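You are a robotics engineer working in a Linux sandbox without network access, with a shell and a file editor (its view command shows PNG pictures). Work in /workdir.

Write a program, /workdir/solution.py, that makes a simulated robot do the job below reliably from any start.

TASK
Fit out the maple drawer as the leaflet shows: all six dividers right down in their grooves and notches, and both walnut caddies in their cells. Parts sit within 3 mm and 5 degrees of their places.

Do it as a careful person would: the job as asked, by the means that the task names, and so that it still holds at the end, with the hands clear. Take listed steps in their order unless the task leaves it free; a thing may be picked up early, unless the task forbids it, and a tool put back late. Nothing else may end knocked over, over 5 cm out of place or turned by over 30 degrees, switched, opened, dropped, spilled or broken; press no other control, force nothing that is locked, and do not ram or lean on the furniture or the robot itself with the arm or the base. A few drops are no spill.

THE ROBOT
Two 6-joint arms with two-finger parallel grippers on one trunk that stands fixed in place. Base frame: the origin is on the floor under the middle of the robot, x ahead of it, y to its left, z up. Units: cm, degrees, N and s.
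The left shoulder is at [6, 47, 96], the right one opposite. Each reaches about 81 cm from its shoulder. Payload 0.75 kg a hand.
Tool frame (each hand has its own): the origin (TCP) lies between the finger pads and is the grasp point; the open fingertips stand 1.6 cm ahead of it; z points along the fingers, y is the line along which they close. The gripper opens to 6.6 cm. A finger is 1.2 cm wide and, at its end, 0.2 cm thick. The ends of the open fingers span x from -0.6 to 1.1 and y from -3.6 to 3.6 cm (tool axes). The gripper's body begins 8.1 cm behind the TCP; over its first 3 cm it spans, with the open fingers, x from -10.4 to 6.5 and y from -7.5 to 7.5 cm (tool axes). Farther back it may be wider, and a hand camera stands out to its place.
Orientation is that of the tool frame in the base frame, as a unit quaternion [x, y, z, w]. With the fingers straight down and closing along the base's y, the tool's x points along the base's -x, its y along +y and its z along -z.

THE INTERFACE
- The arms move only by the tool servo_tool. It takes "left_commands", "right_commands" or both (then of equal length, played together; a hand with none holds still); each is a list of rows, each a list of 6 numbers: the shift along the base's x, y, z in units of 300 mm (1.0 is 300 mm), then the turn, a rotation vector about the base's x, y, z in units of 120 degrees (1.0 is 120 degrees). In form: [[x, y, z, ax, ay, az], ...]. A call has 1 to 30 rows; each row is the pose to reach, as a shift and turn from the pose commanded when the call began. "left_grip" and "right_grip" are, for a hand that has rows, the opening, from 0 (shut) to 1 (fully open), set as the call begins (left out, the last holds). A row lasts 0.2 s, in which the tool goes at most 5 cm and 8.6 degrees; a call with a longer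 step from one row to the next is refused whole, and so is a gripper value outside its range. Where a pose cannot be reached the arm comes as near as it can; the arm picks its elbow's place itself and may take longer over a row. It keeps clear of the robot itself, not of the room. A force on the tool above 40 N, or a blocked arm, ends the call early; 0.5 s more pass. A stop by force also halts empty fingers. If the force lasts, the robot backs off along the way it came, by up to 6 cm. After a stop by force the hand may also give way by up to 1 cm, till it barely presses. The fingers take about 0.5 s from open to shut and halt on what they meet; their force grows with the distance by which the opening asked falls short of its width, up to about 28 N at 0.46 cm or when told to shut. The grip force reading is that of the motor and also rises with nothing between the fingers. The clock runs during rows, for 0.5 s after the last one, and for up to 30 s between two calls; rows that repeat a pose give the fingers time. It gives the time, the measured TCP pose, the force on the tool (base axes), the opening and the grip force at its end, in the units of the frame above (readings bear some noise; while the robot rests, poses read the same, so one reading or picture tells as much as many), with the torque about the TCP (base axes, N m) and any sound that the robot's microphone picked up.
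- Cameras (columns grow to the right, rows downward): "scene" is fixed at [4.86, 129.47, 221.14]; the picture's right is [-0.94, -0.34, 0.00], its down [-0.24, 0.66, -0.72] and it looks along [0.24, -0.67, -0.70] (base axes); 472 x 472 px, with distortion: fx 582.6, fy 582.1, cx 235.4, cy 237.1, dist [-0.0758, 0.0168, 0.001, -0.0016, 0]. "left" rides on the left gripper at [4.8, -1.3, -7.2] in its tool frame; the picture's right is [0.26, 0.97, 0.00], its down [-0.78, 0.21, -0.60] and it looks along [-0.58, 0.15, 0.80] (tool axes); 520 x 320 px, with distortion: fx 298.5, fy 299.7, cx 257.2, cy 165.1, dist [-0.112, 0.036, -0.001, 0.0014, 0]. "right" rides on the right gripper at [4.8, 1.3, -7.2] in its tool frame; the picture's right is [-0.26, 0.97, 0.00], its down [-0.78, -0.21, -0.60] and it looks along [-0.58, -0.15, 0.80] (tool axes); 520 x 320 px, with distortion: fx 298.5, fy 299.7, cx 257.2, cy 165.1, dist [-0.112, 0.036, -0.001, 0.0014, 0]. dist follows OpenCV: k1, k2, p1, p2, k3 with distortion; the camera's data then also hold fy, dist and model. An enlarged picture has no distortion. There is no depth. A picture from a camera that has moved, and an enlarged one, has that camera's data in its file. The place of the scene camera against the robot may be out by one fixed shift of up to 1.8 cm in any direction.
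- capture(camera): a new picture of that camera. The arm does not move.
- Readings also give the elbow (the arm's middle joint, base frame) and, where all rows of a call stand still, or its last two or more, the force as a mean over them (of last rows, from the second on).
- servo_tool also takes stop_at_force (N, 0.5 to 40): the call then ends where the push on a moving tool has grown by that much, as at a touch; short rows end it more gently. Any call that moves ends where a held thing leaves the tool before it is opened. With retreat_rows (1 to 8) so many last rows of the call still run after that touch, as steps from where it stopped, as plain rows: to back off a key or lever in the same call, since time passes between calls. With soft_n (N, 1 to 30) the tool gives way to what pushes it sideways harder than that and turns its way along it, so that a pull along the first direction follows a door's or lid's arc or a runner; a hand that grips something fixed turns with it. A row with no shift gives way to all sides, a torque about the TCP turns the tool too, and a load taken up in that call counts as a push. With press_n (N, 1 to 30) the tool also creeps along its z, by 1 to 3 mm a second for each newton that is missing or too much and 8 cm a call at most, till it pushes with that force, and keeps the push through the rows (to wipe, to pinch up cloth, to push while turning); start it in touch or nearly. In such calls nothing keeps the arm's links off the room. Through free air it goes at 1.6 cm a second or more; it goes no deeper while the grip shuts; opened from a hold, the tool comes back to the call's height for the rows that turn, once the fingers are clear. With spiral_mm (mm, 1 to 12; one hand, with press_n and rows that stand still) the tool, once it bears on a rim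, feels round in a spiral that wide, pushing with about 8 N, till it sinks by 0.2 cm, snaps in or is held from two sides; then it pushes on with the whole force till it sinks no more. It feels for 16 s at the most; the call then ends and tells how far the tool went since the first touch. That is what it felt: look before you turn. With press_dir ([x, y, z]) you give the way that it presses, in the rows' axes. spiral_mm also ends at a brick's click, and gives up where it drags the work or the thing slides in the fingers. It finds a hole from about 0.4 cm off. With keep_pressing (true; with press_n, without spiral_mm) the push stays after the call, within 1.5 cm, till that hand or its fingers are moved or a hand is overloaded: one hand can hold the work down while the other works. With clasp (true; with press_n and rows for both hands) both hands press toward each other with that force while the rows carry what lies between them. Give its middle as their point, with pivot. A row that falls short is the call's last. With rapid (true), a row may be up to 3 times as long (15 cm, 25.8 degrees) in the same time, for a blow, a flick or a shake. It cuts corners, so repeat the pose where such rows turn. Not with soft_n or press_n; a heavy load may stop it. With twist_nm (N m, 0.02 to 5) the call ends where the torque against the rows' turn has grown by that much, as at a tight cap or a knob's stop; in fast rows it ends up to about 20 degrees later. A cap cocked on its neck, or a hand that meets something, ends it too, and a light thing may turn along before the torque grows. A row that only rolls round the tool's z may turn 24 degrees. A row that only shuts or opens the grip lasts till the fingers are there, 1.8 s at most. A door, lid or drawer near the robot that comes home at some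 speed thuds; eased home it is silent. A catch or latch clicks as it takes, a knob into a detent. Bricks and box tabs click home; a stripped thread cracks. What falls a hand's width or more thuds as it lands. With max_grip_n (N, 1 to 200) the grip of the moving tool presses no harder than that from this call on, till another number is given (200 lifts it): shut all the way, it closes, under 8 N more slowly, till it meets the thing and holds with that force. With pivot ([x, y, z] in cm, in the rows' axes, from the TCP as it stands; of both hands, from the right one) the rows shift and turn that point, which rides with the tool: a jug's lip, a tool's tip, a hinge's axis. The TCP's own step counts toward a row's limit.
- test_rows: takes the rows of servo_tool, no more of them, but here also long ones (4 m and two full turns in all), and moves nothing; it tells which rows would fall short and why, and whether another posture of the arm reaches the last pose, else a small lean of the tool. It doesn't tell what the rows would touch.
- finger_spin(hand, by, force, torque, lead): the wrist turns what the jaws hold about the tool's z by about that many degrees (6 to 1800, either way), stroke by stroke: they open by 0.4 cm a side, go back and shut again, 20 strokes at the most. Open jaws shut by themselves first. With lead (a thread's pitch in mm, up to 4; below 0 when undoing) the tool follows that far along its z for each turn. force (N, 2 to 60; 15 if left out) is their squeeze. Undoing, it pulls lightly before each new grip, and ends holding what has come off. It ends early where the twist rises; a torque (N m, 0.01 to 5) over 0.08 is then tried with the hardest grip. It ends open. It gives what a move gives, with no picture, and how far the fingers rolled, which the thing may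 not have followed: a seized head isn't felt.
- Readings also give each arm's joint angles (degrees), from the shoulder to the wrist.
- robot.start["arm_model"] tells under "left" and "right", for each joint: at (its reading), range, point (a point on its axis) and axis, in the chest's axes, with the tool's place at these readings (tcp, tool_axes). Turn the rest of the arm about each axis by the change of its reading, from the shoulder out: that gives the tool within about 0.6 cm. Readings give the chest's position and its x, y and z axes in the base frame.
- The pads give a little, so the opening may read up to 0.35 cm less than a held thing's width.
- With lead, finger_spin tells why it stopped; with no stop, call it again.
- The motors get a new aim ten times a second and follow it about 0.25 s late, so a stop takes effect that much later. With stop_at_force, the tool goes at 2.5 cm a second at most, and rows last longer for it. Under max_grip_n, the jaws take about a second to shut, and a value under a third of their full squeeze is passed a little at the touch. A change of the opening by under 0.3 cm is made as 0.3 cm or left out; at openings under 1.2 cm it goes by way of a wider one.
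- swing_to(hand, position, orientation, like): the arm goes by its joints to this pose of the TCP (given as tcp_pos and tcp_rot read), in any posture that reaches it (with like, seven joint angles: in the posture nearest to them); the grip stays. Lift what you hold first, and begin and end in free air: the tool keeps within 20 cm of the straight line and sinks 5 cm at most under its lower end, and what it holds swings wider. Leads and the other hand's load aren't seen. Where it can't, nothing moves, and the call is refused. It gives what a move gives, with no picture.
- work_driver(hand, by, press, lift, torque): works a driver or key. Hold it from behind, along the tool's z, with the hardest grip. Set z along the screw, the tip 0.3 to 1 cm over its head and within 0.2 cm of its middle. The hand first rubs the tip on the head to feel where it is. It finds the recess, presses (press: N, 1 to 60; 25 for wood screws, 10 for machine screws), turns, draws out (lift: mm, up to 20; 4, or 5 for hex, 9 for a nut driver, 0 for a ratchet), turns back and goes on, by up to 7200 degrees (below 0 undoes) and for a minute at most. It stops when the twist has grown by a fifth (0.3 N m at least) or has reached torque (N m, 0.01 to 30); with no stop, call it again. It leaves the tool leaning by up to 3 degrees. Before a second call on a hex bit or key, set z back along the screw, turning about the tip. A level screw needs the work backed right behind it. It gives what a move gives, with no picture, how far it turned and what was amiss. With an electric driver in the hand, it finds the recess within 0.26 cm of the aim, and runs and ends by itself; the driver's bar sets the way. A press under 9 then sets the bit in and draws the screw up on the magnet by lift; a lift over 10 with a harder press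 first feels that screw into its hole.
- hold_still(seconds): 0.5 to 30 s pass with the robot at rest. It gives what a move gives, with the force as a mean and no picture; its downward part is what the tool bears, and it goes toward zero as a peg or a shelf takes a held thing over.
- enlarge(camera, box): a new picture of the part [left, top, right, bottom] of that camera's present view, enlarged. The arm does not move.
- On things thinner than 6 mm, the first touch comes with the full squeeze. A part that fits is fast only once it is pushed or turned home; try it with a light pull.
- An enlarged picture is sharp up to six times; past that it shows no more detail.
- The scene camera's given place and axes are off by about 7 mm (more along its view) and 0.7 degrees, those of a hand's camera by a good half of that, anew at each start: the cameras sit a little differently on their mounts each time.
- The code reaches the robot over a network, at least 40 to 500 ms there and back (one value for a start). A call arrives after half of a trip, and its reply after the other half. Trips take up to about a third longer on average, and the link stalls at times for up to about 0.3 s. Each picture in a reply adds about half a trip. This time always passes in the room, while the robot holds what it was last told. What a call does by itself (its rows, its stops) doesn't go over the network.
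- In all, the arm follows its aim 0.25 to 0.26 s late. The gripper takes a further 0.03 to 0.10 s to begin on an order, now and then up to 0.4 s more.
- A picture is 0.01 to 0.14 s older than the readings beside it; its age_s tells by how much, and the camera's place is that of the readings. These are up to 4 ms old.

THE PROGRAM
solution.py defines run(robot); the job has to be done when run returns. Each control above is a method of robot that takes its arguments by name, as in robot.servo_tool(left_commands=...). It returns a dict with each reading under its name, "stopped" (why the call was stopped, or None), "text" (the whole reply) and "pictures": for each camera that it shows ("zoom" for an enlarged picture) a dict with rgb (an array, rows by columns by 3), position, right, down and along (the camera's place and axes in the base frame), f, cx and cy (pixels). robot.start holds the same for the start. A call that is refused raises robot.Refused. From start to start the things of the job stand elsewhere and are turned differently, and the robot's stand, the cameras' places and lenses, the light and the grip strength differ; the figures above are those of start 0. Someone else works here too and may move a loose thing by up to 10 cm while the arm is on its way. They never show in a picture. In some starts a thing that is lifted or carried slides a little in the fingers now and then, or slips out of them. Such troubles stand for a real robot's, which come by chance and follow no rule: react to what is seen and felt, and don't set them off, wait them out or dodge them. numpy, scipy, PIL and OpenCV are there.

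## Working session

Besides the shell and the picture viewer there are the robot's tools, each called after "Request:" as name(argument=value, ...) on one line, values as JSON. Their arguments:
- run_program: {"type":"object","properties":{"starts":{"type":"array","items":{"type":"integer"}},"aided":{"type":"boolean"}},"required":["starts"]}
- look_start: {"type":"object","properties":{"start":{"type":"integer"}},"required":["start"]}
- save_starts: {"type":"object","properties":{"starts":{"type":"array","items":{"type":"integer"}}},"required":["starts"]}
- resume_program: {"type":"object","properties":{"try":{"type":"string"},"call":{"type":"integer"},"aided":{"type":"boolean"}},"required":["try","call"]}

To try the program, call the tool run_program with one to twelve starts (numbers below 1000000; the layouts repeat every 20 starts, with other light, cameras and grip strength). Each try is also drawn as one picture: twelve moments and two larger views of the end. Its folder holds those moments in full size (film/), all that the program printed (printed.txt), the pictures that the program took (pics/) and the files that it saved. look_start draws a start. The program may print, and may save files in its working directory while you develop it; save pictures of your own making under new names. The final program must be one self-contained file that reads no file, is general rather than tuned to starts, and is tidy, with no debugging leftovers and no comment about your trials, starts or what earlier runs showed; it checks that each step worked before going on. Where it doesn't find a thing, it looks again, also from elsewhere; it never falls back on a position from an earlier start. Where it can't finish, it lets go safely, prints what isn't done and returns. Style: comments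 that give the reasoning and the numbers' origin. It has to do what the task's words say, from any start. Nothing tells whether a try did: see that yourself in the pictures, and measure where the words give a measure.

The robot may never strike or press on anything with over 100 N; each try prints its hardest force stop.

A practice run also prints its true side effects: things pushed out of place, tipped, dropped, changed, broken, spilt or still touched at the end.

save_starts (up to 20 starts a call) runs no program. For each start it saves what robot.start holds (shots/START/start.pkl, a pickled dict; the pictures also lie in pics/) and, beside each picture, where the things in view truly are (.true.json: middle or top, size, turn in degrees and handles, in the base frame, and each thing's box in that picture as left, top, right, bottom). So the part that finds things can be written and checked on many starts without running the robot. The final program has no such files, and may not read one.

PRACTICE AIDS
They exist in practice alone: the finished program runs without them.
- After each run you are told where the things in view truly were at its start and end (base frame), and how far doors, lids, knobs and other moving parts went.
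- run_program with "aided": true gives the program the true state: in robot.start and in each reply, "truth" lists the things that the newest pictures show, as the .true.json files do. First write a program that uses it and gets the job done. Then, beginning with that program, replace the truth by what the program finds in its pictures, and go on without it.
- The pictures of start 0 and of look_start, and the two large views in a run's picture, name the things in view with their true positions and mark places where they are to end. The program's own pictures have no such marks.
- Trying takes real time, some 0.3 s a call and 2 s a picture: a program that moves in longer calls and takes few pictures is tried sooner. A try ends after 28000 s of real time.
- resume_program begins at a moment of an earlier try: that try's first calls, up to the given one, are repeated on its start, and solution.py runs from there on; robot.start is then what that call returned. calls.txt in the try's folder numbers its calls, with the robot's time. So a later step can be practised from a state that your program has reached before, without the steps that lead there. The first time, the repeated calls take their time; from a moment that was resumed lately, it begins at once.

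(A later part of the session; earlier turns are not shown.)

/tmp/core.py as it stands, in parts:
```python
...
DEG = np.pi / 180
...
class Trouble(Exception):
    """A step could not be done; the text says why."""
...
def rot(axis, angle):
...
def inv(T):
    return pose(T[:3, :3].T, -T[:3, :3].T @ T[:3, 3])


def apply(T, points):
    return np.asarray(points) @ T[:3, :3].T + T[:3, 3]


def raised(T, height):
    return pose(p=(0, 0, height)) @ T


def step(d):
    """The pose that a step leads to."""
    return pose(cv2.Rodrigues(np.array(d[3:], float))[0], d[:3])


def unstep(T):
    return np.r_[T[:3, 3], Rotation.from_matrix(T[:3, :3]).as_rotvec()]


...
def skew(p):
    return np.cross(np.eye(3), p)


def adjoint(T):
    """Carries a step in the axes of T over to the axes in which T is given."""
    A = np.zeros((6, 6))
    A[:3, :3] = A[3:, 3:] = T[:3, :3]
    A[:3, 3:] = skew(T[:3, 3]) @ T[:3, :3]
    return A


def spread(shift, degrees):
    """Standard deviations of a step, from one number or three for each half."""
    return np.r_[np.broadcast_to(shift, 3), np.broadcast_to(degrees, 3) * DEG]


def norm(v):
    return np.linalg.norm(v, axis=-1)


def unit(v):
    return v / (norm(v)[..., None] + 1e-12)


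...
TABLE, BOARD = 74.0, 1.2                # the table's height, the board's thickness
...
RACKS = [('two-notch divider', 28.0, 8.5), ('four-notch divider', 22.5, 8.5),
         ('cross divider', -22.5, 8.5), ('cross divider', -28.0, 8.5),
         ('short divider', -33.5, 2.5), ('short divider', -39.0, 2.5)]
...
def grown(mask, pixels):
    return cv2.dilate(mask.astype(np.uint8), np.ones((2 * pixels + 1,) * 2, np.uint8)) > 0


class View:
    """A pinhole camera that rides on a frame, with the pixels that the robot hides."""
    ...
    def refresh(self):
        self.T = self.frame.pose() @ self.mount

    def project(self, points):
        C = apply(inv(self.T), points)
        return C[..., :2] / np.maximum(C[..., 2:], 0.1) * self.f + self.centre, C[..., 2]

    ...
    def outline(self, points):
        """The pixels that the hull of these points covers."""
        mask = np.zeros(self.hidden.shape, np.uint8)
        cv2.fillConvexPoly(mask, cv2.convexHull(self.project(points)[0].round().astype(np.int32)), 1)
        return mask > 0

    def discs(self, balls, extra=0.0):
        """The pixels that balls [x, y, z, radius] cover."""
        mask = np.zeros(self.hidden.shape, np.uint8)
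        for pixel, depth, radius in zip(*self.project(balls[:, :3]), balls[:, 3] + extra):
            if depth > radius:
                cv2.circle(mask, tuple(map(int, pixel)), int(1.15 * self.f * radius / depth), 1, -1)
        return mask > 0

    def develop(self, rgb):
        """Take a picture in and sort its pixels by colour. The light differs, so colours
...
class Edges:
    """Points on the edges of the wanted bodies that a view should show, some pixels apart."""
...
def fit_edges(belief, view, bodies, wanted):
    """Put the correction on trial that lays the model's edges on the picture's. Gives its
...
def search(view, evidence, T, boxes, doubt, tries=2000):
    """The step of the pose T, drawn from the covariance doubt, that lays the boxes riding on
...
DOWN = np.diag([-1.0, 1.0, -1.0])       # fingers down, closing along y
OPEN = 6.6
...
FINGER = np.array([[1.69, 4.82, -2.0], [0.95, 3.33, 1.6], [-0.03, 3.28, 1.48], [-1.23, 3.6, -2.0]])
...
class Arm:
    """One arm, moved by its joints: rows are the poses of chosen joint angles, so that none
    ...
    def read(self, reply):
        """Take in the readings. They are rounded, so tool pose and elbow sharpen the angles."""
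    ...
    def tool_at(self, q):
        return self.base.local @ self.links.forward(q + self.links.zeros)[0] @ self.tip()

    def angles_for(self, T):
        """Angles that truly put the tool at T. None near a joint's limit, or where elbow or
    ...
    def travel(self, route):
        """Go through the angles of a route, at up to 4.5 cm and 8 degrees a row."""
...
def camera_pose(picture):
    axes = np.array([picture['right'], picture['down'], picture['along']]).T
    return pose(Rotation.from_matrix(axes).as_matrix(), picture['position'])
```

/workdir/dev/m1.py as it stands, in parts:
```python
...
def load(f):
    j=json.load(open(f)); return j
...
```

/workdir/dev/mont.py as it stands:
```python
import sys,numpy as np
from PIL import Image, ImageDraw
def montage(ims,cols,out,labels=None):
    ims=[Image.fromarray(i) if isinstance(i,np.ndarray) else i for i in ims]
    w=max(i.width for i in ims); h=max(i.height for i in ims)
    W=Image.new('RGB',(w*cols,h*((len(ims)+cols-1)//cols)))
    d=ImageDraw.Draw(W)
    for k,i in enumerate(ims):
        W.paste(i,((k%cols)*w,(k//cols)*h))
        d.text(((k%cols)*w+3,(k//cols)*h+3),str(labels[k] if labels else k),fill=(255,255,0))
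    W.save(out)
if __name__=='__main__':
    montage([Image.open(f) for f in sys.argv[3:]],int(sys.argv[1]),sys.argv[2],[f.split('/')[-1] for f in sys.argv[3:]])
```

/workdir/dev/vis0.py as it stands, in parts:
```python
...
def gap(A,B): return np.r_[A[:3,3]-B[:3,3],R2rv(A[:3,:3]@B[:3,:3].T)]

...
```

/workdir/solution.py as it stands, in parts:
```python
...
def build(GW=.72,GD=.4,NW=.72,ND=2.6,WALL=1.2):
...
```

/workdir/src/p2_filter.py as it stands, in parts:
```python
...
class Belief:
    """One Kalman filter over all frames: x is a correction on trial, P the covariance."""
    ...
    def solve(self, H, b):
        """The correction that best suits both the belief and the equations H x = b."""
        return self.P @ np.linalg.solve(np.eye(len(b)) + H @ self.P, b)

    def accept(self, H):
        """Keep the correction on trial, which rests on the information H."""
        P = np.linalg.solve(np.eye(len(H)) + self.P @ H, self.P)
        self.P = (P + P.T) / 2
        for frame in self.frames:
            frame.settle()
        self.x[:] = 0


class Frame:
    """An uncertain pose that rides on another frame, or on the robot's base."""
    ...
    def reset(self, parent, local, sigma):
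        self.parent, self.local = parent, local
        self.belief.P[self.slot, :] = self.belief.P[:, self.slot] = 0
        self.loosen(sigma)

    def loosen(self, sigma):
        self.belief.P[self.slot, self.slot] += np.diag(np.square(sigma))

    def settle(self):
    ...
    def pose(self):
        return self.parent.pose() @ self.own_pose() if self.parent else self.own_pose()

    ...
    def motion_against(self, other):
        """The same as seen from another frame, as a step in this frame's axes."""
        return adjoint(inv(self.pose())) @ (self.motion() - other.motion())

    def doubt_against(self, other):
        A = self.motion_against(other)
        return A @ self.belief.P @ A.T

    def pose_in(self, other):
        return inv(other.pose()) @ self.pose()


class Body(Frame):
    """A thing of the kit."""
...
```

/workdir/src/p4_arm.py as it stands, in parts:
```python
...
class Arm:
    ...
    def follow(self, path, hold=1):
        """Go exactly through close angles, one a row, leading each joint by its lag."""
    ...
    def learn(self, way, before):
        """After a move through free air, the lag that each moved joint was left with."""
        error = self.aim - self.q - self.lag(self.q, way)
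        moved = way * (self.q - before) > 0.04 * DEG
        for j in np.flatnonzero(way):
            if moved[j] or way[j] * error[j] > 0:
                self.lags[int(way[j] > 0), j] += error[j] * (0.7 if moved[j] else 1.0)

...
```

```bash
cd /workdir/src
python3 - <<'E'
s=open('p2_filter.py').read()
s=s.replace('''    def loosen(self, sigma):
        self.belief.P[self.slot, self.slot] += np.diag(np.square(sigma))
''','''    def loosen(self, sigma, about=np.eye(4)):
        """Allow for an unseen step, given in the axes of a pose on this frame."""
        A = adjoint(about) * sigma
        self.belief.P[self.slot, self.slot] += A @ A.T
''')
s=s.replace('''    def accept(self, H):''','''    def explain(self, A, change):
        """Add the likeliest correction x with A x = change to the one on trial."""
        self.x += self.P @ A.T @ np.linalg.solve(A @ self.P @ A.T + 1e-9 * np.eye(len(A)), change)

    def accept(self, H):''')
open('p2_filter.py','w').write(s)
E
cat > p5_room.py <<'E'
# ---------------------------------------------------------------- the workplace

# Space kept free for things that are not modelled, as boxes (pose, low, high). On the
# board: the table, cloths up to 13 cm high beside it, and the leaflet, which leans back
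# behind it. On the robot's base: its own deck.
KEEP_OUT = [(pose(), (-25, -99, -9), (60, 99, -BOARD)),
            (pose(), (-25, -99, 0), (60, -47, 13)), (pose(), (-25, 51, 0), (60, 99, 8)),
            (pose(rot(Y, 31 * DEG), (17, 0, -BOARD)), (0, -32, 0), (30, 32, 36))]
DECK = (pose(), (-40, -99, 0), (17, 99, 89))


def box_distance(balls, boxes):
    """The least distance from any ball to any box (pose, low, high)."""
    poses, low, high = boxes
    local = balls[:, :3] @ poses[:, :3, :3] - poses[:, None, :3, 3] @ poses[:, :3, :3]
    outside = np.maximum(low[:, None] - local, local - high[:, None])
    return (norm(np.maximum(outside, 0)) + np.minimum(outside.max(2), 0) - balls[:, 3]).min()


def ball_distance(some, others):
    return (norm(some[:, None, :3] - others[:, :3]) - some[:, 3:] - others[:, 3]).min()


def part_balls(shape, T):
    axes = [np.linspace(a + 0.3, b - 0.3, int((b - a) / 2.4 + 1.5)) for a, b in zip(shape.low, shape.high)]
    points = apply(T, list(itertools.product(*axes)))
    return np.c_[points, np.full(len(points), 0.3)]


class Workplace:
    """The robot and the kit as they are believed to be: looking at them, and moving among them."""

    def __init__(self, robot):
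        self.robot, self.belief, self.rng = robot, Belief(), np.random.default_rng(0)
        belief = self.belief
        self.arms = [Arm(robot, name, belief) for name in ('left', 'right')]
        self.scene = Frame(belief, None, camera_pose(robot.start['pictures']['scene']), spread(1.3, 0.7))
        # Until it is found, the kit is somewhere on the table between the arms.
        self.board = Body(belief, 'board', None, pose(p=(43, 0, TABLE + BOARD)), spread((10, 12, 0.3), (0.1, 0.1, 5)))
        # Cleats and racks leave the drawer and the dividers a little play.
        self.drawer = Body(belief, 'drawer', self.board, pose(), spread((0.08, 0.08, 0.01), (0.03, 0.03, 0.2)))
        self.dividers = [Body(belief, name, self.board, pose(p=(0, y, 0)), spread((0.15, 0.04, 0.01), (1, 0.03, 0.2)))
                         for name, y, _ in RACKS]
        self.caddies = [Body(belief, 'caddy', self.board, pose(), np.zeros(6)) for _ in range(2)]
        self.known = [self.board, self.drawer] + self.dividers      # the caddies join when found

    def other(self, arm):
        return self.arms[arm is self.arms[0]]

    # Keeping clear.

    def boxes(self, without=(), keep_out=True):
        boxes = [(T, *box) for body in self.known if body not in without
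                 for T in [body.pose()] for box in body.shape.boxes]
        boxes += [DECK] + [(self.board.pose() @ T, low, high) for T, low, high in KEEP_OUT[:4 if keep_out else 1]]
        return [np.array(column, float) for column in zip(*boxes)]

    def balls(self, arm, q=None):
        """Balls that fill an arm and what it holds."""
        if not arm.held:
            return arm.balls(q)
        T = arm.tool_at(arm.q if q is None else q) @ arm.held.local
        return np.r_[arm.balls(q), part_balls(arm.held.shape, T)]

    def clearance_of(self, arm):
        """A function that tells how far the arm, at given angles, is from everything else.
        The other arm counts as 2.5 cm nearer, since the robot shuns it by its own rules."""
        boxes, other = self.boxes(without=[arm.held]), self.balls(self.other(arm))

        def clearance(q):
            balls = self.balls(arm, q)
            return min(box_distance(balls, boxes), ball_distance(balls, other) - 2.5)
        return clearance

    def margin(self, arm):
        """Clearance wanted on the way: 2 cm for lag and cut corners, and the arm's doubt."""
        return 2 + min(np.sqrt(np.trace(arm.tool.doubt_against(self.drawer)[:3, :3])), 5)

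    def route(self, arm, goal):
        """Angles to go through, or None. Ends that lie closer than the margin lower it."""
        clearance = self.clearance_of(arm)
        need = min(self.margin(arm), clearance(arm.q) - 0.4, clearance(goal) - 0.4)

        def free(route):
            return all(clearance(q) >= need for a, b in zip([arm.q] + route, route)
                       for q in self.rng.permutation(np.linspace(a, b, int(norm(b - a) / (4 * DEG)) + 3)))

        def routes():
            yield [goal]
            for height in (4, 8, 14):
                up, over = (arm.angles_for(raised(arm.tool_at(q), height)) for q in (arm.q, goal))
                yield from ([up, goal], [over, goal], [up, over, goal])
            for wide in np.linspace(5, 30, 60) * DEG:
                via = (arm.q + goal) / 2 + wide * self.rng.normal(size=6) * [1, 0.6, 0.6, 0.5, 0.5, 1.5]
                yield [arm.angles_for(arm.tool_at(via)), goal]
            yield [self.home(arm), goal]
        return next((r for r in routes() if all(q is not None for q in r) and free(r)), None)

    @staticmethod
    def home(arm):
        """High in front of its own shoulder, out of the other arm's way."""
        return arm.angles_for(pose(DOWN, arm.shoulder + (26, 0, 12)))

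    def go(self, arm, goal):
        """Take an arm to these angles, sending the other one home if it is in the way."""
        for _ in range(3):
            route, other = self.route(arm, goal), self.other(arm)
            if route is None or ball_distance(self.balls(arm, goal), self.balls(other)) < 4:
                away = self.route(other, self.home(other))
                if away:
                    other.travel(away)
                route = self.route(arm, goal)
            if route and arm.travel(route):
                return
        raise Trouble(f'the {arm.name} arm found no free way')

    # Looking.

    def view(self, arm=None, picture=None):
        """The view of an arm's camera, or else the scene camera's; with a picture, or as planned."""
        lens = picture or self.robot.start['pictures'][arm.name if arm else 'scene']
        view = View(arm.hand if arm else self.scene, arm.mount if arm else pose(),
                    lens['f'], (lens['cx'], lens['cy']), lens['rgb'].shape[1::-1])
        others = np.concatenate([a.balls() for a in self.arms if a is not arm])
        if arm:
            roots = [FINGER[1] + 2.1 * (FINGER[0] - FINGER[1]), FINGER[2] + 2.1 * (FINGER[3] - FINGER[2])]
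            finger = np.r_[FINGER[1:3], roots] + [0, (arm.opening - OPEN) / 2, 0]
            for side in (-1, 1):
                view.hidden |= view.outline(apply(arm.tool.pose(), finger * [1, side, 1]))
        if picture:     # near where the robot should be, its grey tells just where it is
            view.develop(picture['rgb'])
            view.hidden |= view.grey & (grown(view.hidden, 30) | view.discs(others, 3) | (arm is None))
        else:
            view.hidden |= view.discs(others)
        view.hidden = grown(view.hidden, 3)
        return view

    def photograph(self, arm=None, points=None):
        """A new picture, enlarged to show these points and a little more."""
        name = arm.name if arm else 'scene'
        whole, lens = self.view(arm), self.robot.start['pictures'][name]
        low, high = np.zeros(2), whole.size
        if points is not None:
            ideal = (whole.project(points)[0] - whole.centre) / whole.f
            r2 = np.minimum((ideal ** 2).sum(1, keepdims=True), 1.2)
            pixel = ideal * (1 + lens['dist'][0] * r2 + lens['dist'][1] * r2 ** 2) * whole.f + whole.centre
            half = np.maximum(np.ptp(pixel, axis=0) / 2 + 8, whole.size / 10)     # at most five times
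            middle = np.clip((pixel.min(0) + pixel.max(0)) / 2, 20, whole.size - 20)
            low, high = np.maximum(middle - half, 0), np.minimum(middle + half, whole.size)
        reply = self.robot.enlarge(camera=name, box=[int(a) for a in (*low, *high)])
        return self.view(arm, reply['pictures']['zoom'])

    def blur(self, view, body):
        """By how many pixels a body may lie off in a view."""
        C, corners = body.doubt_against(view.frame), body.shape.corners
        worst = max(np.trace(A @ C @ A.T) for A in (np.c_[np.eye(3), -skew(p)] for p in corners))
        return np.sqrt(worst) * view.f / norm(body.pose()[:3, 3] - view.T[:3, 3])

    def evidence(self, view, group):
        """+1 where a pixel has the group's colour, -0.7 where not; 0 where the robot hides
        it or another thing accounts for the colour."""
        wood = group[0].shape.wood
        evidence = (1.7 * view.colours[wood] - 0.7) * ~view.hidden
        for body in self.known:
            if body.shape.wood == wood and body not in group:
                evidence[grown(view.outline(apply(body.pose(), body.shape.corners)), 2) & (evidence > 0)] = 0
        return evidence

    def seek(self, view, leader, group, tries=2000):
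        """Put the correction on trial that lays a rigid group of parts on its colour."""
        view.refresh()
        boxes = [apply(body.pose_in(leader), body.shape.corners) for body in group]
        change, _ = search(view, self.evidence(view, group), leader.pose(), boxes,
                           leader.doubt_against(view.frame), tries)
        goal = leader.pose_in(view.frame) @ step(change)
        for _ in range(3):
            self.belief.explain(leader.motion_against(view.frame), unstep(inv(leader.pose_in(view.frame)) @ goal))

    def fit(self, view, wanted):
        """Fit the wanted bodies, leaving out those whose edges are not where they should be."""
        start = self.belief.x.copy()
        H, found = fit_edges(self.belief, view, self.known, wanted)
        good = [body for body in wanted if found[body][0] > FOUND and found[body][1] >= 8]
        if any(found[body][1] >= 8 and body not in good for body in wanted):
            self.belief.x = start
            H = fit_edges(self.belief, view, self.known, good)[0] if good else 0 * H
        return H, found, good

    def examine(self, view, subject=None):
        """Correct the belief by a picture. Gives the bodies that it shows where they are now
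        believed to be. Where edges could be mistaken for others, colour finds the way first."""
        wanted, belief, trials = self.known[1:], self.belief, []
        standing = [d for d in self.dividers if d in self.known and d.parent in (self.board, self.drawer)]
        kit_vague = self.blur(view, self.drawer) > 8
        subject_vague = subject is not None and self.blur(view, subject) > 4
        for by_colour in (False, True) if kit_vague or subject_vague else (False,):
            belief.x[:] = 0
            if by_colour and kit_vague and standing:
                self.seek(view, self.board, standing, 5000)
            if by_colour and subject_vague:
                self.seek(view, subject, [subject])
            H, found, good = self.fit(view, wanted)
            merit = sum((share - 0.4) * count for share, count in found.values())
            trials.append((merit, belief.x.copy(), H, found, good))
        merit, belief.x, H, view.found, good = max(trials, key=lambda trial: trial[0])
        if merit < (60 if kit_vague else 0):
            belief.x[:], good = 0, []
        belief.accept(H * bool(good))
        view.refresh()
        return good

    def viewpoints(self, arm, target, distances, count):
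        """Angles, clear of everything, from which an arm's camera has the target in the upper
        middle of its picture, which the open fingers leave free."""
        clearance, margin = self.clearance_of(arm), self.margin(arm)
        for _ in range(60 * count):
            heading, roll = self.rng.uniform(-np.pi, np.pi, 2)
            sight = rot(Z, heading) @ rot(Y, self.rng.uniform(115, 178) * DEG) @ rot(Z, roll)
            camera = pose(sight @ rot(X, -17 * DEG), target - sight[:, Z] * self.rng.uniform(*distances))
            q = arm.angles_for(camera @ inv(arm.mount) @ arm.tool.local)
            if q is not None and abs(q[3]) < 80 * DEG and abs(q[5]) < 150 * DEG and clearance(q) > margin + 1:
                yield q
                count -= 1
                if not count:
                    return

    def planned_view(self, arm, q):
        """The view that an arm's camera would have at the angles q."""
        now, arm.links.q = arm.q, q
        view = self.view(arm)
        arm.links.q = now
        view.frame, view.mount = self.drawer, inv(self.drawer.pose()) @ view.T
        return view


FOUND = 0.5     # a body counts as seen where this share of its plain edge points is matched


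E
cat > p6_setup.py <<'E'
class Survey(Workplace):
    """Finding the kit, and calibrating the arms and cameras on it."""

    def find_kit(self):
        """The scene camera tells roughly where the kit is, by the pattern of red dividers."""
        for arm in self.arms:
            self.go(arm, self.home(arm))
        self.seek(self.photograph(), self.board, self.dividers, 12000)
        self.belief.accept(0 * self.belief.P)
        self.board.reset(None, self.board.local, spread((1.5, 1.5, 0.3), (0.1, 0.1, 1.5)))
        return self.examine(self.photograph(None, apply(self.board.pose(), self.board.shape.corners)))

    def find_fingers(self, arm, views):
        """Locate the fingers against the camera. They are the one thing that is dark in every view."""
        light = np.log(np.max([view.rgb.mean(2) for view in views], 0) + 10)
        t = np.linspace(0.1, 0.9, 12)[:, None, None]
        lines = np.stack([FINGER[:-1], FINGER[1:]], 1)
        lines = np.r_[lines, lines[:, ::-1] * [1, -1, 1]]      # the finger lies to the left of each line
        points, along = lines[:, 0] + t * (lines[:, 1] - lines[:, 0]), unit(lines[:, 1] - lines[:, 0])
        view, shift = views[0], np.zeros(3)
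        view.refresh()
        for width in (24, 16, 10, 6, 3, 2, 1, 1):
            shifts = shift + np.r_[np.zeros((1, 3)), 0.02 * width * self.rng.normal(size=(600, 3))]
            pixel, ahead = (view.project(apply(arm.hand.pose(), p + shifts[:, None, None]))[0]
                            for p in (points, points + 0.01 * along))
            across = unit(ahead - pixel)[..., ::-1] * [-1, 1]
            contrast = 0
            for offset in np.array([-1, -0.5, 0.5, 1]) * width:
                u, v = (pixel + offset * across).reshape(len(shifts), -1, 2).astype(np.float32).transpose(2, 0, 1)
                contrast += np.sign(offset) * cv2.remap(light, u, v, cv2.INTER_LINEAR, borderMode=cv2.BORDER_REPLICATE)
            shift = shifts[np.minimum(contrast, 2).sum(1).argmax()]
        arm.tool.local = pose(p=shift)

    def calibrate(self, arm):
        """Look at the kit from postures that differ much, first from afar."""
        visited, views = [], []
        for _ in range(16):
            first = len(views) < 2
            side = 0 if first else 10 * np.sign(arm.shoulder[Y]) * (len(views) % 2)
            target = apply(self.drawer.pose(), (0, side, 4))
            options = list(self.viewpoints(arm, target, (42, 55) if first else (22, 42), 24))
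            shown = np.array([len(Edges(self.planned_view(arm, q), self.known, self.dividers if first else
                                        [self.drawer], 12).owner) for q in options])
            novelty = [min([norm((q - v) * [1.5, 1.5, 1.5, 1, 1, 0.7]) for v in visited] + [1.5]) for q in options]
            if not options:
                continue
            visited.append(options[np.argmax(shown ** (2 if first else 0.7) * novelty)])
            self.go(arm, visited[-1])
            view = self.photograph(arm)
            if self.drawer in self.examine(view):
                views.append(view)
            if len(views) == 7:
                self.find_fingers(arm, views)
                return self.go(arm, self.home(arm))
        raise Trouble(f'the {arm.name} camera does not find the drawer')


E
cat > ../dev/rec.py <<'E'
# ---- development only
import pickle, os, time
class Recorder:
    def __init__(s,robot):
        s._r=robot; s.Refused=robot.Refused; s.start=robot.start; s.calls=[]
    def __getattr__(s,name):
        f=getattr(s._r,name)
        def call(**kw):
            r=f(**kw); s.calls.append((name,kw,r)); return r
        return call
    def save(s): pickle.dump(dict(start=s.start,calls=s.calls),open('log.pkl','wb'))
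np.set_printoptions(precision=2,suppress=True,linewidth=200)
def draw(view,sc=2):
    im=np.clip(view.rgb,0,255).astype(np.uint8); im[view.hidden]=im[view.hidden]//2+np.array([0,0,70],np.uint8)
    im=cv2.resize(im,None,fx=sc,fy=sc,interpolation=cv2.INTER_CUBIC)
    return im
def overlay(w,view,sc=2):
    im=draw(view,sc); e=Edges(view,w.known,w.known[1:],5)
    for p in e.pixel: cv2.circle(im,tuple(np.round((p+.5)*sc-.5).astype(int)),1,(0,255,0),-1)
    return im
_examine=Workplace.examine
DEV=dict(n=0,save=True,dir='.')
def examine(self,view,subject=None,**kw):
    t=time.process_time(); b=self.blur(view,self.drawer); good=_examine(self,view,subject,**kw); DEV['n']+=1
    cam='scene' if view.frame is self.scene else [a.name for a in self.arms if a.hand is view.frame][0]
    print(f"  look {DEV['n']} call {len(getattr(self.robot,'calls',[]))} {cam} f{view.f:.0f} blur {b:.0f}",' '.join(f"{k.name[:3]}{'' if k in good else '!'}:{a:.2f}/{n}" for k,(a,n) in view.found.items() if n),f'{time.process_time()-t:.1f}s')
    if DEV['save']: cv2.imwrite(f"{DEV['dir']}/v{DEV['n']:03d}.jpg",overlay(self,view)[...,::-1])
    return good
Workplace.examine=examine
E
cat > ../dev/build.sh <<'E'
#!/bin/bash
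# usage: build.sh [dev tail files...]
cd /workdir; cat src/p*.py > dev/core.py; cat src/p*.py $(for f in "$@"; do echo dev/$f; done) > solution.py; python3 -m py_compile solution.py && rm -rf __pycache__
E
chmod +x ../dev/build.sh; cd ../dev; cat ../src/p*.py rec.py > full.py
cat > t9.py <<'E'
from full import *
import json
from mont import montage
class Fake:
    def __init__(s,d): s.start=d; s.calls=[]
    def swing_to(s,**k): return s.start
def undist(pic):
    K=np.array([[pic['f'],0,pic['cx']],[0,pic['fy'],pic['cy']],[0,0,1]]); K2=K.copy(); K2[1,1]=K[0,0]
    return dict(pic,rgb=cv2.undistort(pic['rgb'],K,np.array(pic['dist']),None,K2))
if __name__=='__main__':
  DEV['save']=False; ims=[]
  for s in range(20):
    d=pickle.load(open(f'../shots/{s}/start.pkl','rb')); w=Survey(Fake(d))
    tr=[t for t in json.load(open(f'../shots/{s}/pics/000_scene.true.json'))['things'] if t['name']=='maple drawer'][0]['centre']
    v=w.view(None,undist(d['pictures']['scene'])); t=time.time()
    w.seek(v,w.board,w.dividers,12000); w.belief.accept(0*w.belief.P)
    print(s,unstep(w.board.pose())*[1,1,1,57,57,57]-[tr[0],tr[1],75.2,0,0,0],round(time.time()-t,1))
    w.board.reset(None,w.board.local,spread((1.5,1.5,.3),(.1,.1,1.5))); w.examine(v)
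    for a in w.arms:
        v=w.view(a,undist(d['pictures'][a.name])); g=w.examine(v); w.find_fingers(a,[v]); print('     tool',a.tool.local[:3,3])
        if s<6: ims.append(overlay(w,w.view(a,undist(d['pictures'][a.name])),1))
  montage(ims,3,'../pics/m.png')
E
time python3 t9.py
```

```text
0 [ 0.96 -1.32 -0.07 -0.01  0.    0.05] 0.4
  look 1 call 0 scene f583 blur 14 dra:0.61/24 two:0.78/50 fou:0.82/58 cro:0.61/20 cro:0.82/36 sho:0.82/10 sho:0.85/24 0.5s
  look 2 call 0 left f298 blur 36  0.3s
     tool [-0.27 -0.14  0.01]
  look 3 call 0 right f298 blur 58 dra!:0.86/26 cro!:0.82/56 cro!:0.80/38 sho!:0.73/6 0.5s
     tool [ 0.27 -0.29 -0.98]
1 [ 4.64  0.44 -0.03  0.01  0.02  0.53] 0.3
  look 4 call 0 scene f583 blur 15 dra!:0.00/1 two:0.73/37 fou:0.77/16 cro:0.80/49 cro:0.81/46 sho:0.81/23 sho:0.79/21 0.5s
  look 5 call 0 left f298 blur 61 dra:0.86/11 two:0.84/83 fou:0.80/73 0.6s
     tool [ 0.54 -0.16 -0.76]
  look 6 call 0 right f298 blur 70 dra:0.86/15 cro:0.85/75 cro:0.83/77 sho:0.78/25 sho:0.79/29 0.6s
     tool [ 0.26 -0.51 -0.55]
2 [-0.56 -0.07 -0.07 -0.01 -0.03 -0.84] 0.4
  look 7 call 0 scene f428 blur 15 dra:0.62/15 two:0.69/37 fou:0.64/24 cro:0.79/40 cro:0.83/44 sho:0.79/25 sho:0.82/24 0.5s
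  look 8 call 0 left f298 blur 58 two!:0.76/61 fou!:0.79/53 0.5s
     tool [ 0.53 -0.35 -0.49]
  look 9 call 0 right f298 blur 80 dra!:0.87/4 cro:0.84/78 cro:0.82/65 sho:0.72/56 sho:0.70/28 0.5s
     tool [-0.1  -0.14 -0.02]
3 [-0.03  1.08  0.01  0.01 -0.    1.86] 0.3
  look 10 call 0 scene f550 blur 16 dra:0.79/22 two:0.75/52 fou:0.75/42 cro:0.74/11 cro:0.81/20 sho:0.83/13 sho:0.83/23 0.5s
  look 11 call 0 left f298 blur 76 dra!:0.86/5 two!:0.80/77 fou!:0.69/83 0.5s
     tool [0.09 0.4  0.05]
  look 12 call 0 right f298 blur 66 cro:0.83/67 cro:0.84/72 sho:0.75/34 sho:0.85/40 0.5s
     tool [ 0.08 -0.32 -0.22]
4 [ 2.13 -0.32 -0.03 -0.   -0.    0.19] 0.4
  look 13 call 0 scene f583 blur 15 dra!:0.59/7 two!:0.62/16 fou!:0.70/16 cro!:0.81/37 cro!:0.79/37 sho!:0.80/18 sho!:0.82/18 0.5s
  look 14 call 0 left f298 blur 79 dra:0.85/18 two:0.85/67 fou:0.81/77 0.6s
     tool [-0.45 -0.08 -0.16]
  look 15 call 0 right f298 blur 76 cro:0.84/60 cro:0.84/54 sho:0.79/43 sho:0.78/26 0.6s
     tool [ 0.18  0.42 -0.63]
5 [ 1.25 -0.47 -0.05  0.01 -0.02 -0.04] 0.3
  look 16 call 0 scene f583 blur 17 dra!:0.81/42 two!:0.76/23 fou!:0.65/9 cro!:0.74/22 cro!:0.67/16 sho!:0.86/5 sho!:0.79/13 0.5s
  look 17 call 0 left f298 blur 73 dra:0.85/14 two:0.83/68 fou:0.74/75 0.5s
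     tool [-0.54 -0.19  0.61]
  look 18 call 0 right f298 blur 77 dra:0.85/18 cro:0.83/69 cro:0.80/66 sho:0.83/38 sho:0.76/15 0.7s
     tool [-0.08 -0.01 -0.01]
6 [-0.18 -2.51 -0.09 -0.01 -0.01  0.21] 0.4
  look 19 call 0 scene f572 blur 17 dra:0.76/26 two:0.74/45 fou:0.70/51 cro:0.75/16 cro:0.75/22 sho!:0.86/2 sho:0.76/21 0.5s
  look 20 call 0 left f298 blur 64 two!:0.79/59 fou!:0.77/55 0.5s
     tool [-0.4   0.29  0.95]
  look 21 call 0 right f298 blur 82 cro:0.85/70 cro:0.83/68 sho:0.81/61 sho:0.82/43 0.5s
     tool [-0.14  0.11  0.28]
7 [ 2.17 -0.34 -0.05 -0.01  0.03 -0.23] 0.4
  look 22 call 0 scene f534 blur 15 dra:0.55/15 two:0.80/53 fou:0.69/57 cro:0.76/47 cro:0.81/53 sho:0.75/20 sho:0.85/8 0.5s
  look 23 call 0 left f298 blur 60 two!:0.66/57 fou!:0.74/92 0.5s
     tool [-0.02 -0.12 -0.2 ]
  look 24 call 0 right f298 blur 65 dra:0.85/13 cro:0.81/71 cro:0.84/68 sho:0.73/13 sho:0.79/19 0.6s
     tool [-0.03  0.19  0.29]
8 [ 4.53  0.71 -0.06 -0.01  0.01  0.47] 0.4
  look 25 call 0 scene f545 blur 16 dra!:0.86/6 two:0.80/59 fou:0.75/63 cro:0.73/28 cro:0.79/28 sho:0.81/8 sho:0.85/11 0.5s
  look 26 call 0 left f298 blur 61 dra:0.84/11 two:0.84/67 fou:0.79/67 0.6s
     tool [-0.08  0.21  0.07]
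  look 27 call 0 right f298 blur 77 dra!:0.00/4 cro:0.82/72 cro:0.82/63 sho:0.84/60 sho:0.84/42 0.6s
     tool [-0.16  0.39 -0.04]
9 [ 1.36  0.65 -0.01 -0.    0.   -0.41] 0.4
  look 28 call 0 scene f405 blur 14 dra:0.77/10 two:0.79/50 fou:0.69/51 cro:0.85/22 cro:0.83/30 sho:0.85/21 sho:0.78/24 0.5s
  look 29 call 0 left f298 blur 63 dra:0.87/13 two:0.81/76 fou:0.80/92 0.6s
     tool [ 0.35 -0.18  0.02]
  look 30 call 0 right f298 blur 70 dra:0.85/14 cro:0.84/74 cro:0.85/66 sho:0.78/24 sho:0.83/27 0.7s
     tool [0.3  0.12 0.11]
10 [ 2.15 -0.87 -0.04 -0.01 -0.01 -0.1 ] 0.4
  look 31 call 0 scene f552 blur 16 dra:0.81/24 two:0.77/33 fou:0.69/22 cro:0.74/37 cro:0.81/35 sho:0.79/16 sho:0.83/20 0.5s
  look 32 call 0 left f298 blur 58 dra!:0.79/4 two!:0.81/51 fou!:0.70/61 0.5s
     tool [ 0.48  0.04 -0.94]
  look 33 call 0 right f298 blur 64 dra:0.86/12 cro:0.83/70 cro:0.83/76 sho:0.79/22 sho:0.77/27 0.6s
     tool [ 0.17 -0.32  0.58]
11 [ 1.51 -1.12 -0.11 -0.   -0.03  0.26] 0.4
  look 34 call 0 scene f583 blur 17 dra:0.78/10 two:0.69/68 fou:0.77/79 cro!:0.57/7 cro:0.68/18 sho!:0.50/5 sho:0.84/28 0.5s
  look 35 call 0 left f298 blur 80 dra!:0.85/9 two!:0.83/61 fou!:0.73/65 0.5s
     tool [ 0.24  0.08 -1.  ]
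  look 36 call 0 right f298 blur 59 cro:0.77/57 cro:0.81/63 sho:0.74/39 sho:0.86/44 0.5s
     tool [0.01 0.38 0.35]
12 [ 0.65 -0.32 -0.03 -0.    0.    0.18] 0.4
  look 37 call 0 scene f416 blur 14 dra:0.51/32 two:0.76/69 fou:0.78/80 cro:0.82/9 cro:0.83/27 sho!:0.85/5 sho:0.86/17 0.6s
  look 38 call 0 left f298 blur 64 dra:0.86/14 two:0.80/75 fou:0.78/74 0.6s
     tool [-0.19 -0.14 -0.03]
  look 39 call 0 right f298 blur 71 dra:0.84/18 cro:0.81/73 cro:0.81/66 sho:0.74/11 sho:0.84/14 0.5s
     tool [-0.04 -0.39 -0.48]
13 [-0.47  0.05  0.07 -0.03  0.    2.35] 0.3
  look 40 call 0 scene f583 blur 15 dra:0.54/25 two:0.81/42 fou:0.62/18 cro:0.72/32 cro:0.77/32 sho:0.79/21 sho:0.74/18 0.5s
  look 41 call 0 left f298 blur 63 two!:0.76/63 fou!:0.70/58 0.5s
     tool [-0.57  0.37  0.44]
  look 42 call 0 right f298 blur 80 cro:0.86/65 cro:0.85/68 sho:0.85/63 sho:0.84/34 0.5s
     tool [ 0.15 -0.74 -0.12]
14 [ 2.04  0.52 -0.03 -0.   -0.   -0.  ] 0.4
  look 43 call 0 scene f583 blur 18 dra!:0.86/6 two:0.79/26 fou:0.51/17 cro:0.74/62 cro:0.78/60 sho:0.79/27 sho:0.74/26 0.6s
  look 44 call 0 left f298 blur 59 dra!:0.71/2 two!:0.76/64 fou!:0.73/58 0.5s
     tool [ 0.16 -0.21 -0.82]
  look 45 call 0 right f298 blur 81 dra:0.85/11 cro:0.82/68 cro:0.81/68 sho:0.79/40 sho:0.77/17 0.6s
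     tool [ 0.28  0.3  -0.36]
15 [ 3.97  1.15 -0.1  -0.04  0.01 -0.65] 0.4
  look 46 call 0 scene f583 blur 15 dra!:0.57/6 two!:0.81/18 fou!:0.64/18 cro!:0.79/38 cro!:0.78/39 sho!:0.78/18 sho!:0.78/19 0.5s
  look 47 call 0 left f298 blur 65 two!:0.71/66 fou!:0.69/60 0.5s
     tool [-0.23 -0.17  1.54]
  look 48 call 0 right f298 blur 62 dra:0.80/15 cro:0.80/65 cro:0.84/77 sho:0.71/29 sho:0.71/33 0.6s
     tool [-0.25  0.23 -0.29]
16 [ 0.38 -0.09 -0.03  0.   -0.02 -0.17] 0.4
  look 49 call 0 scene f450 blur 16 dra:0.78/17 two:0.81/65 fou:0.74/73 cro:0.80/54 cro:0.82/55 sho:0.82/24 sho:0.81/25 0.6s
  look 50 call 0 left f298 blur 64 dra:0.86/12 two:0.81/75 fou:0.73/84 0.6s
     tool [-0.2   0.42  0.64]
  look 51 call 0 right f298 blur 75 cro:0.81/94 cro:0.82/84 sho:0.58/13 sho:0.58/16 0.6s
     tool [-0.71  0.11  0.17]
17 [-0.68 -0.68 -0.12 -0.01 -0.02  0.73] 0.4
  look 52 call 0 scene f425 blur 15 dra!:0.52/5 two:0.86/55 fou:0.82/57 cro:0.78/11 cro:0.82/22 sho:0.78/9 sho:0.74/13 0.5s
  look 53 call 0 left f298 blur 58 dra!:0.87/3 two!:0.75/78 fou!:0.68/76 0.5s
     tool [-0.38  0.09 -0.12]
  look 54 call 0 right f298 blur 81 dra:0.58/9 cro:0.85/78 cro:0.86/69 sho:0.77/30 sho:0.79/41 0.6s
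     tool [-0.25  0.1   0.39]
18 [-0.58 -4.21 -0.12 -0.03 -0.   -0.96] 0.4
  look 55 call 0 scene f583 blur 17 dra:0.58/27 two:0.83/68 fou:0.78/79 cro!:0.42/5 cro!:0.72/7 sho!:0.83/4 sho:0.83/10 0.5s
  look 56 call 0 left f298 blur 69 dra:0.86/16 two:0.83/57 fou:0.77/80 0.6s
     tool [0.17 0.2  0.18]
  look 57 call 0 right f298 blur 64 dra:0.86/14 cro:0.84/63 cro:0.83/58 sho:0.76/12 0.6s
     tool [ 0.22  0.03 -0.23]
19 [ 1.46 -2.92  0.03  0.02  0.01  0.09] 0.4
  look 58 call 0 scene f583 blur 15 dra:0.70/20 two:0.73/46 fou:0.69/47 cro:0.64/20 cro:0.83/35 sho:0.80/14 sho:0.84/26 0.5s
  look 59 call 0 left f298 blur 59 dra!:0.61/4 two!:0.69/52 fou!:0.77/79 0.5s
     tool [-0.25  0.12  0.57]
  look 60 call 0 right f298 blur 78 cro:0.83/67 cro:0.83/76 sho:0.79/53 sho:0.78/59 0.5s
     tool [ 0.1  -0.02 -0.3 ]
real	0m30.378s
user	0m46.484s
sys	0m0.934s
```

```bash
cd /workdir/src
python3 - <<'E'
s=open('p5_room.py').read()
s=s.replace('''        good = [body for body in wanted if found[body][0] > FOUND and found[body][1] >= 8]
        if any(found[body][1] >= 8 and body not in good for body in wanted):
            self.belief.x = start
            H = fit_edges(self.belief, view, self.known, good)[0] if good else 0 * H
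        return H, found, good
''','''        shown = [body for body in wanted if found[body][1] >= 8]
        good = [body for body in shown if found[body][0] > FOUND]
        if good and good != shown:
            self.belief.x = start
            H = fit_edges(self.belief, view, self.known, [b for b in wanted if b in good or b not in shown])[0]
        return H, found, good
''').replace("if merit < (60 if kit_vague else 0):","if not good or merit < (40 if kit_vague else 0):")
open('p5_room.py','w').write(s)
s=open('p6_setup.py').read()
s=s.replace("if self.drawer in self.examine(view):","if self.examine(view):")
open('p6_setup.py','w').write(s)
E
cd ../dev; cat > e4.py <<'E'
def run(robot):
    rec=Recorder(robot)
    try: main(rec)
    finally: rec.save()
def main(robot):
    w=Survey(robot); print('kit',w.find_kit()!=[],unstep(w.board.pose()))
    for a in w.arms:
        w.calibrate(a); print(a.name,'zeros',a.links.zeros/DEG,'tool',a.tool.local[:3,3],'doubt',np.sqrt(np.diag(a.tool.doubt_against(w.drawer)))*[1,1,1,57,57,57])
    L,R=w.arms; K=w.drawer.pose(); extra=[]
    def keep(tag,v):
        extra.append(dict(tag=tag,T=v.T.copy(),f=v.f,c=v.centre,call=len(robot.calls),tools=[a.tool.pose() for a in w.arms],balls=[a.balls() for a in w.arms],K=w.drawer.pose(),board=w.board.pose()))
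    # hand shape
    w.go(R,R.angles_for(K@pose(DOWN@rot(Z,-60*DEG),(-5,-8,17))))
    c=apply(R.tool.pose(),(0,0,-8))
    for el,head in ((100,-90),(110,-50),(135,-100),(105,-130)):
        for roll in np.r_[0:360:15]:
            sight=rot(Z,head*DEG)@rot(Y,el*DEG)@rot(Z,roll*DEG); cam=pose(sight@rot(X,-8*DEG),c-sight[:,Z]*38)
            q=L.angles_for(cam@inv(L.mount))
            if q is not None and abs(q[3])<1.5 and w.clearance_of(L)(q)>3:
                w.go(L,q); v=w.photograph(L); keep('hand',v); break
    v=w.photograph(None,R.balls()[:-10,:3]); keep('hand',v)
    w.go(R,w.home(R))
    # caddy
    for t in robot.start['truth']:
        if t['name']!='walnut caddy': continue
        tr=[x for x in robot.start['truth'] if x['name']=='maple drawer'][0]['centre']
        c=apply(w.board.pose(),np.array(t['centre'])-[tr[0],tr[1],75.2]); print('caddy',t)
        for q in list(w.viewpoints(L,c,(20,26),3)):
            w.go(L,q); w.examine(w.photograph(L)); v=w.photograph(L,c+np.r_[np.eye(3),-np.eye(3)]*6); keep('caddy',v); extra[-1].update(c0=c,yaw=t['yaw'])
    # fine positioning
    for a in w.arms:
        sg=np.sign(a.shoulder[1])
        for p,az,tilt in (((-4,sg*6,12),0,0),((5,sg*8,12),90,0),((-8,sg*3,12),0,-25),((2,sg*10,12),0,-20)):
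            T=K@pose(rot(Z,az*DEG)@rot(Y,tilt*DEG)@DOWN,p); q=a.angles_for(T)
            if q is None: continue
            w.go(a,a.angles_for(raised(T,3))); w.examine(w.photograph(a)); q=a.angles_for(T)
            for k in range(5):
                path=[a.angles_for(raised(T,h)) for h in (2.4,1.8,1.2,.7,.3,.1,0)] if k==0 else [q]
                done,way,before=a.follow(path); a.learn(way,before)
                print(a.name[0],k,way.astype(int),(a.q-q)/DEG,gap(a.tool_at(a.q),T)*[10,10,10,57,57,57])
            for h in (-1,):
                done,way,before=a.follow([a.angles_for(raised(T,h*t)) for t in (.25,.5,.75,1)]); a.learn(way,before)
                print(a.name[0],'D',way.astype(int),(a.q-a.angles_for(raised(T,h)))/DEG,gap(a.tool_at(a.q),raised(T,h))*[10,10,10,57,57,57])
        print('lags',a.lags/DEG)
        w.go(a,w.home(a))
    pickle.dump(extra,open('extra.pkl','wb'))
E
./build.sh rec.py e4.py
```

```text
(no output)
```

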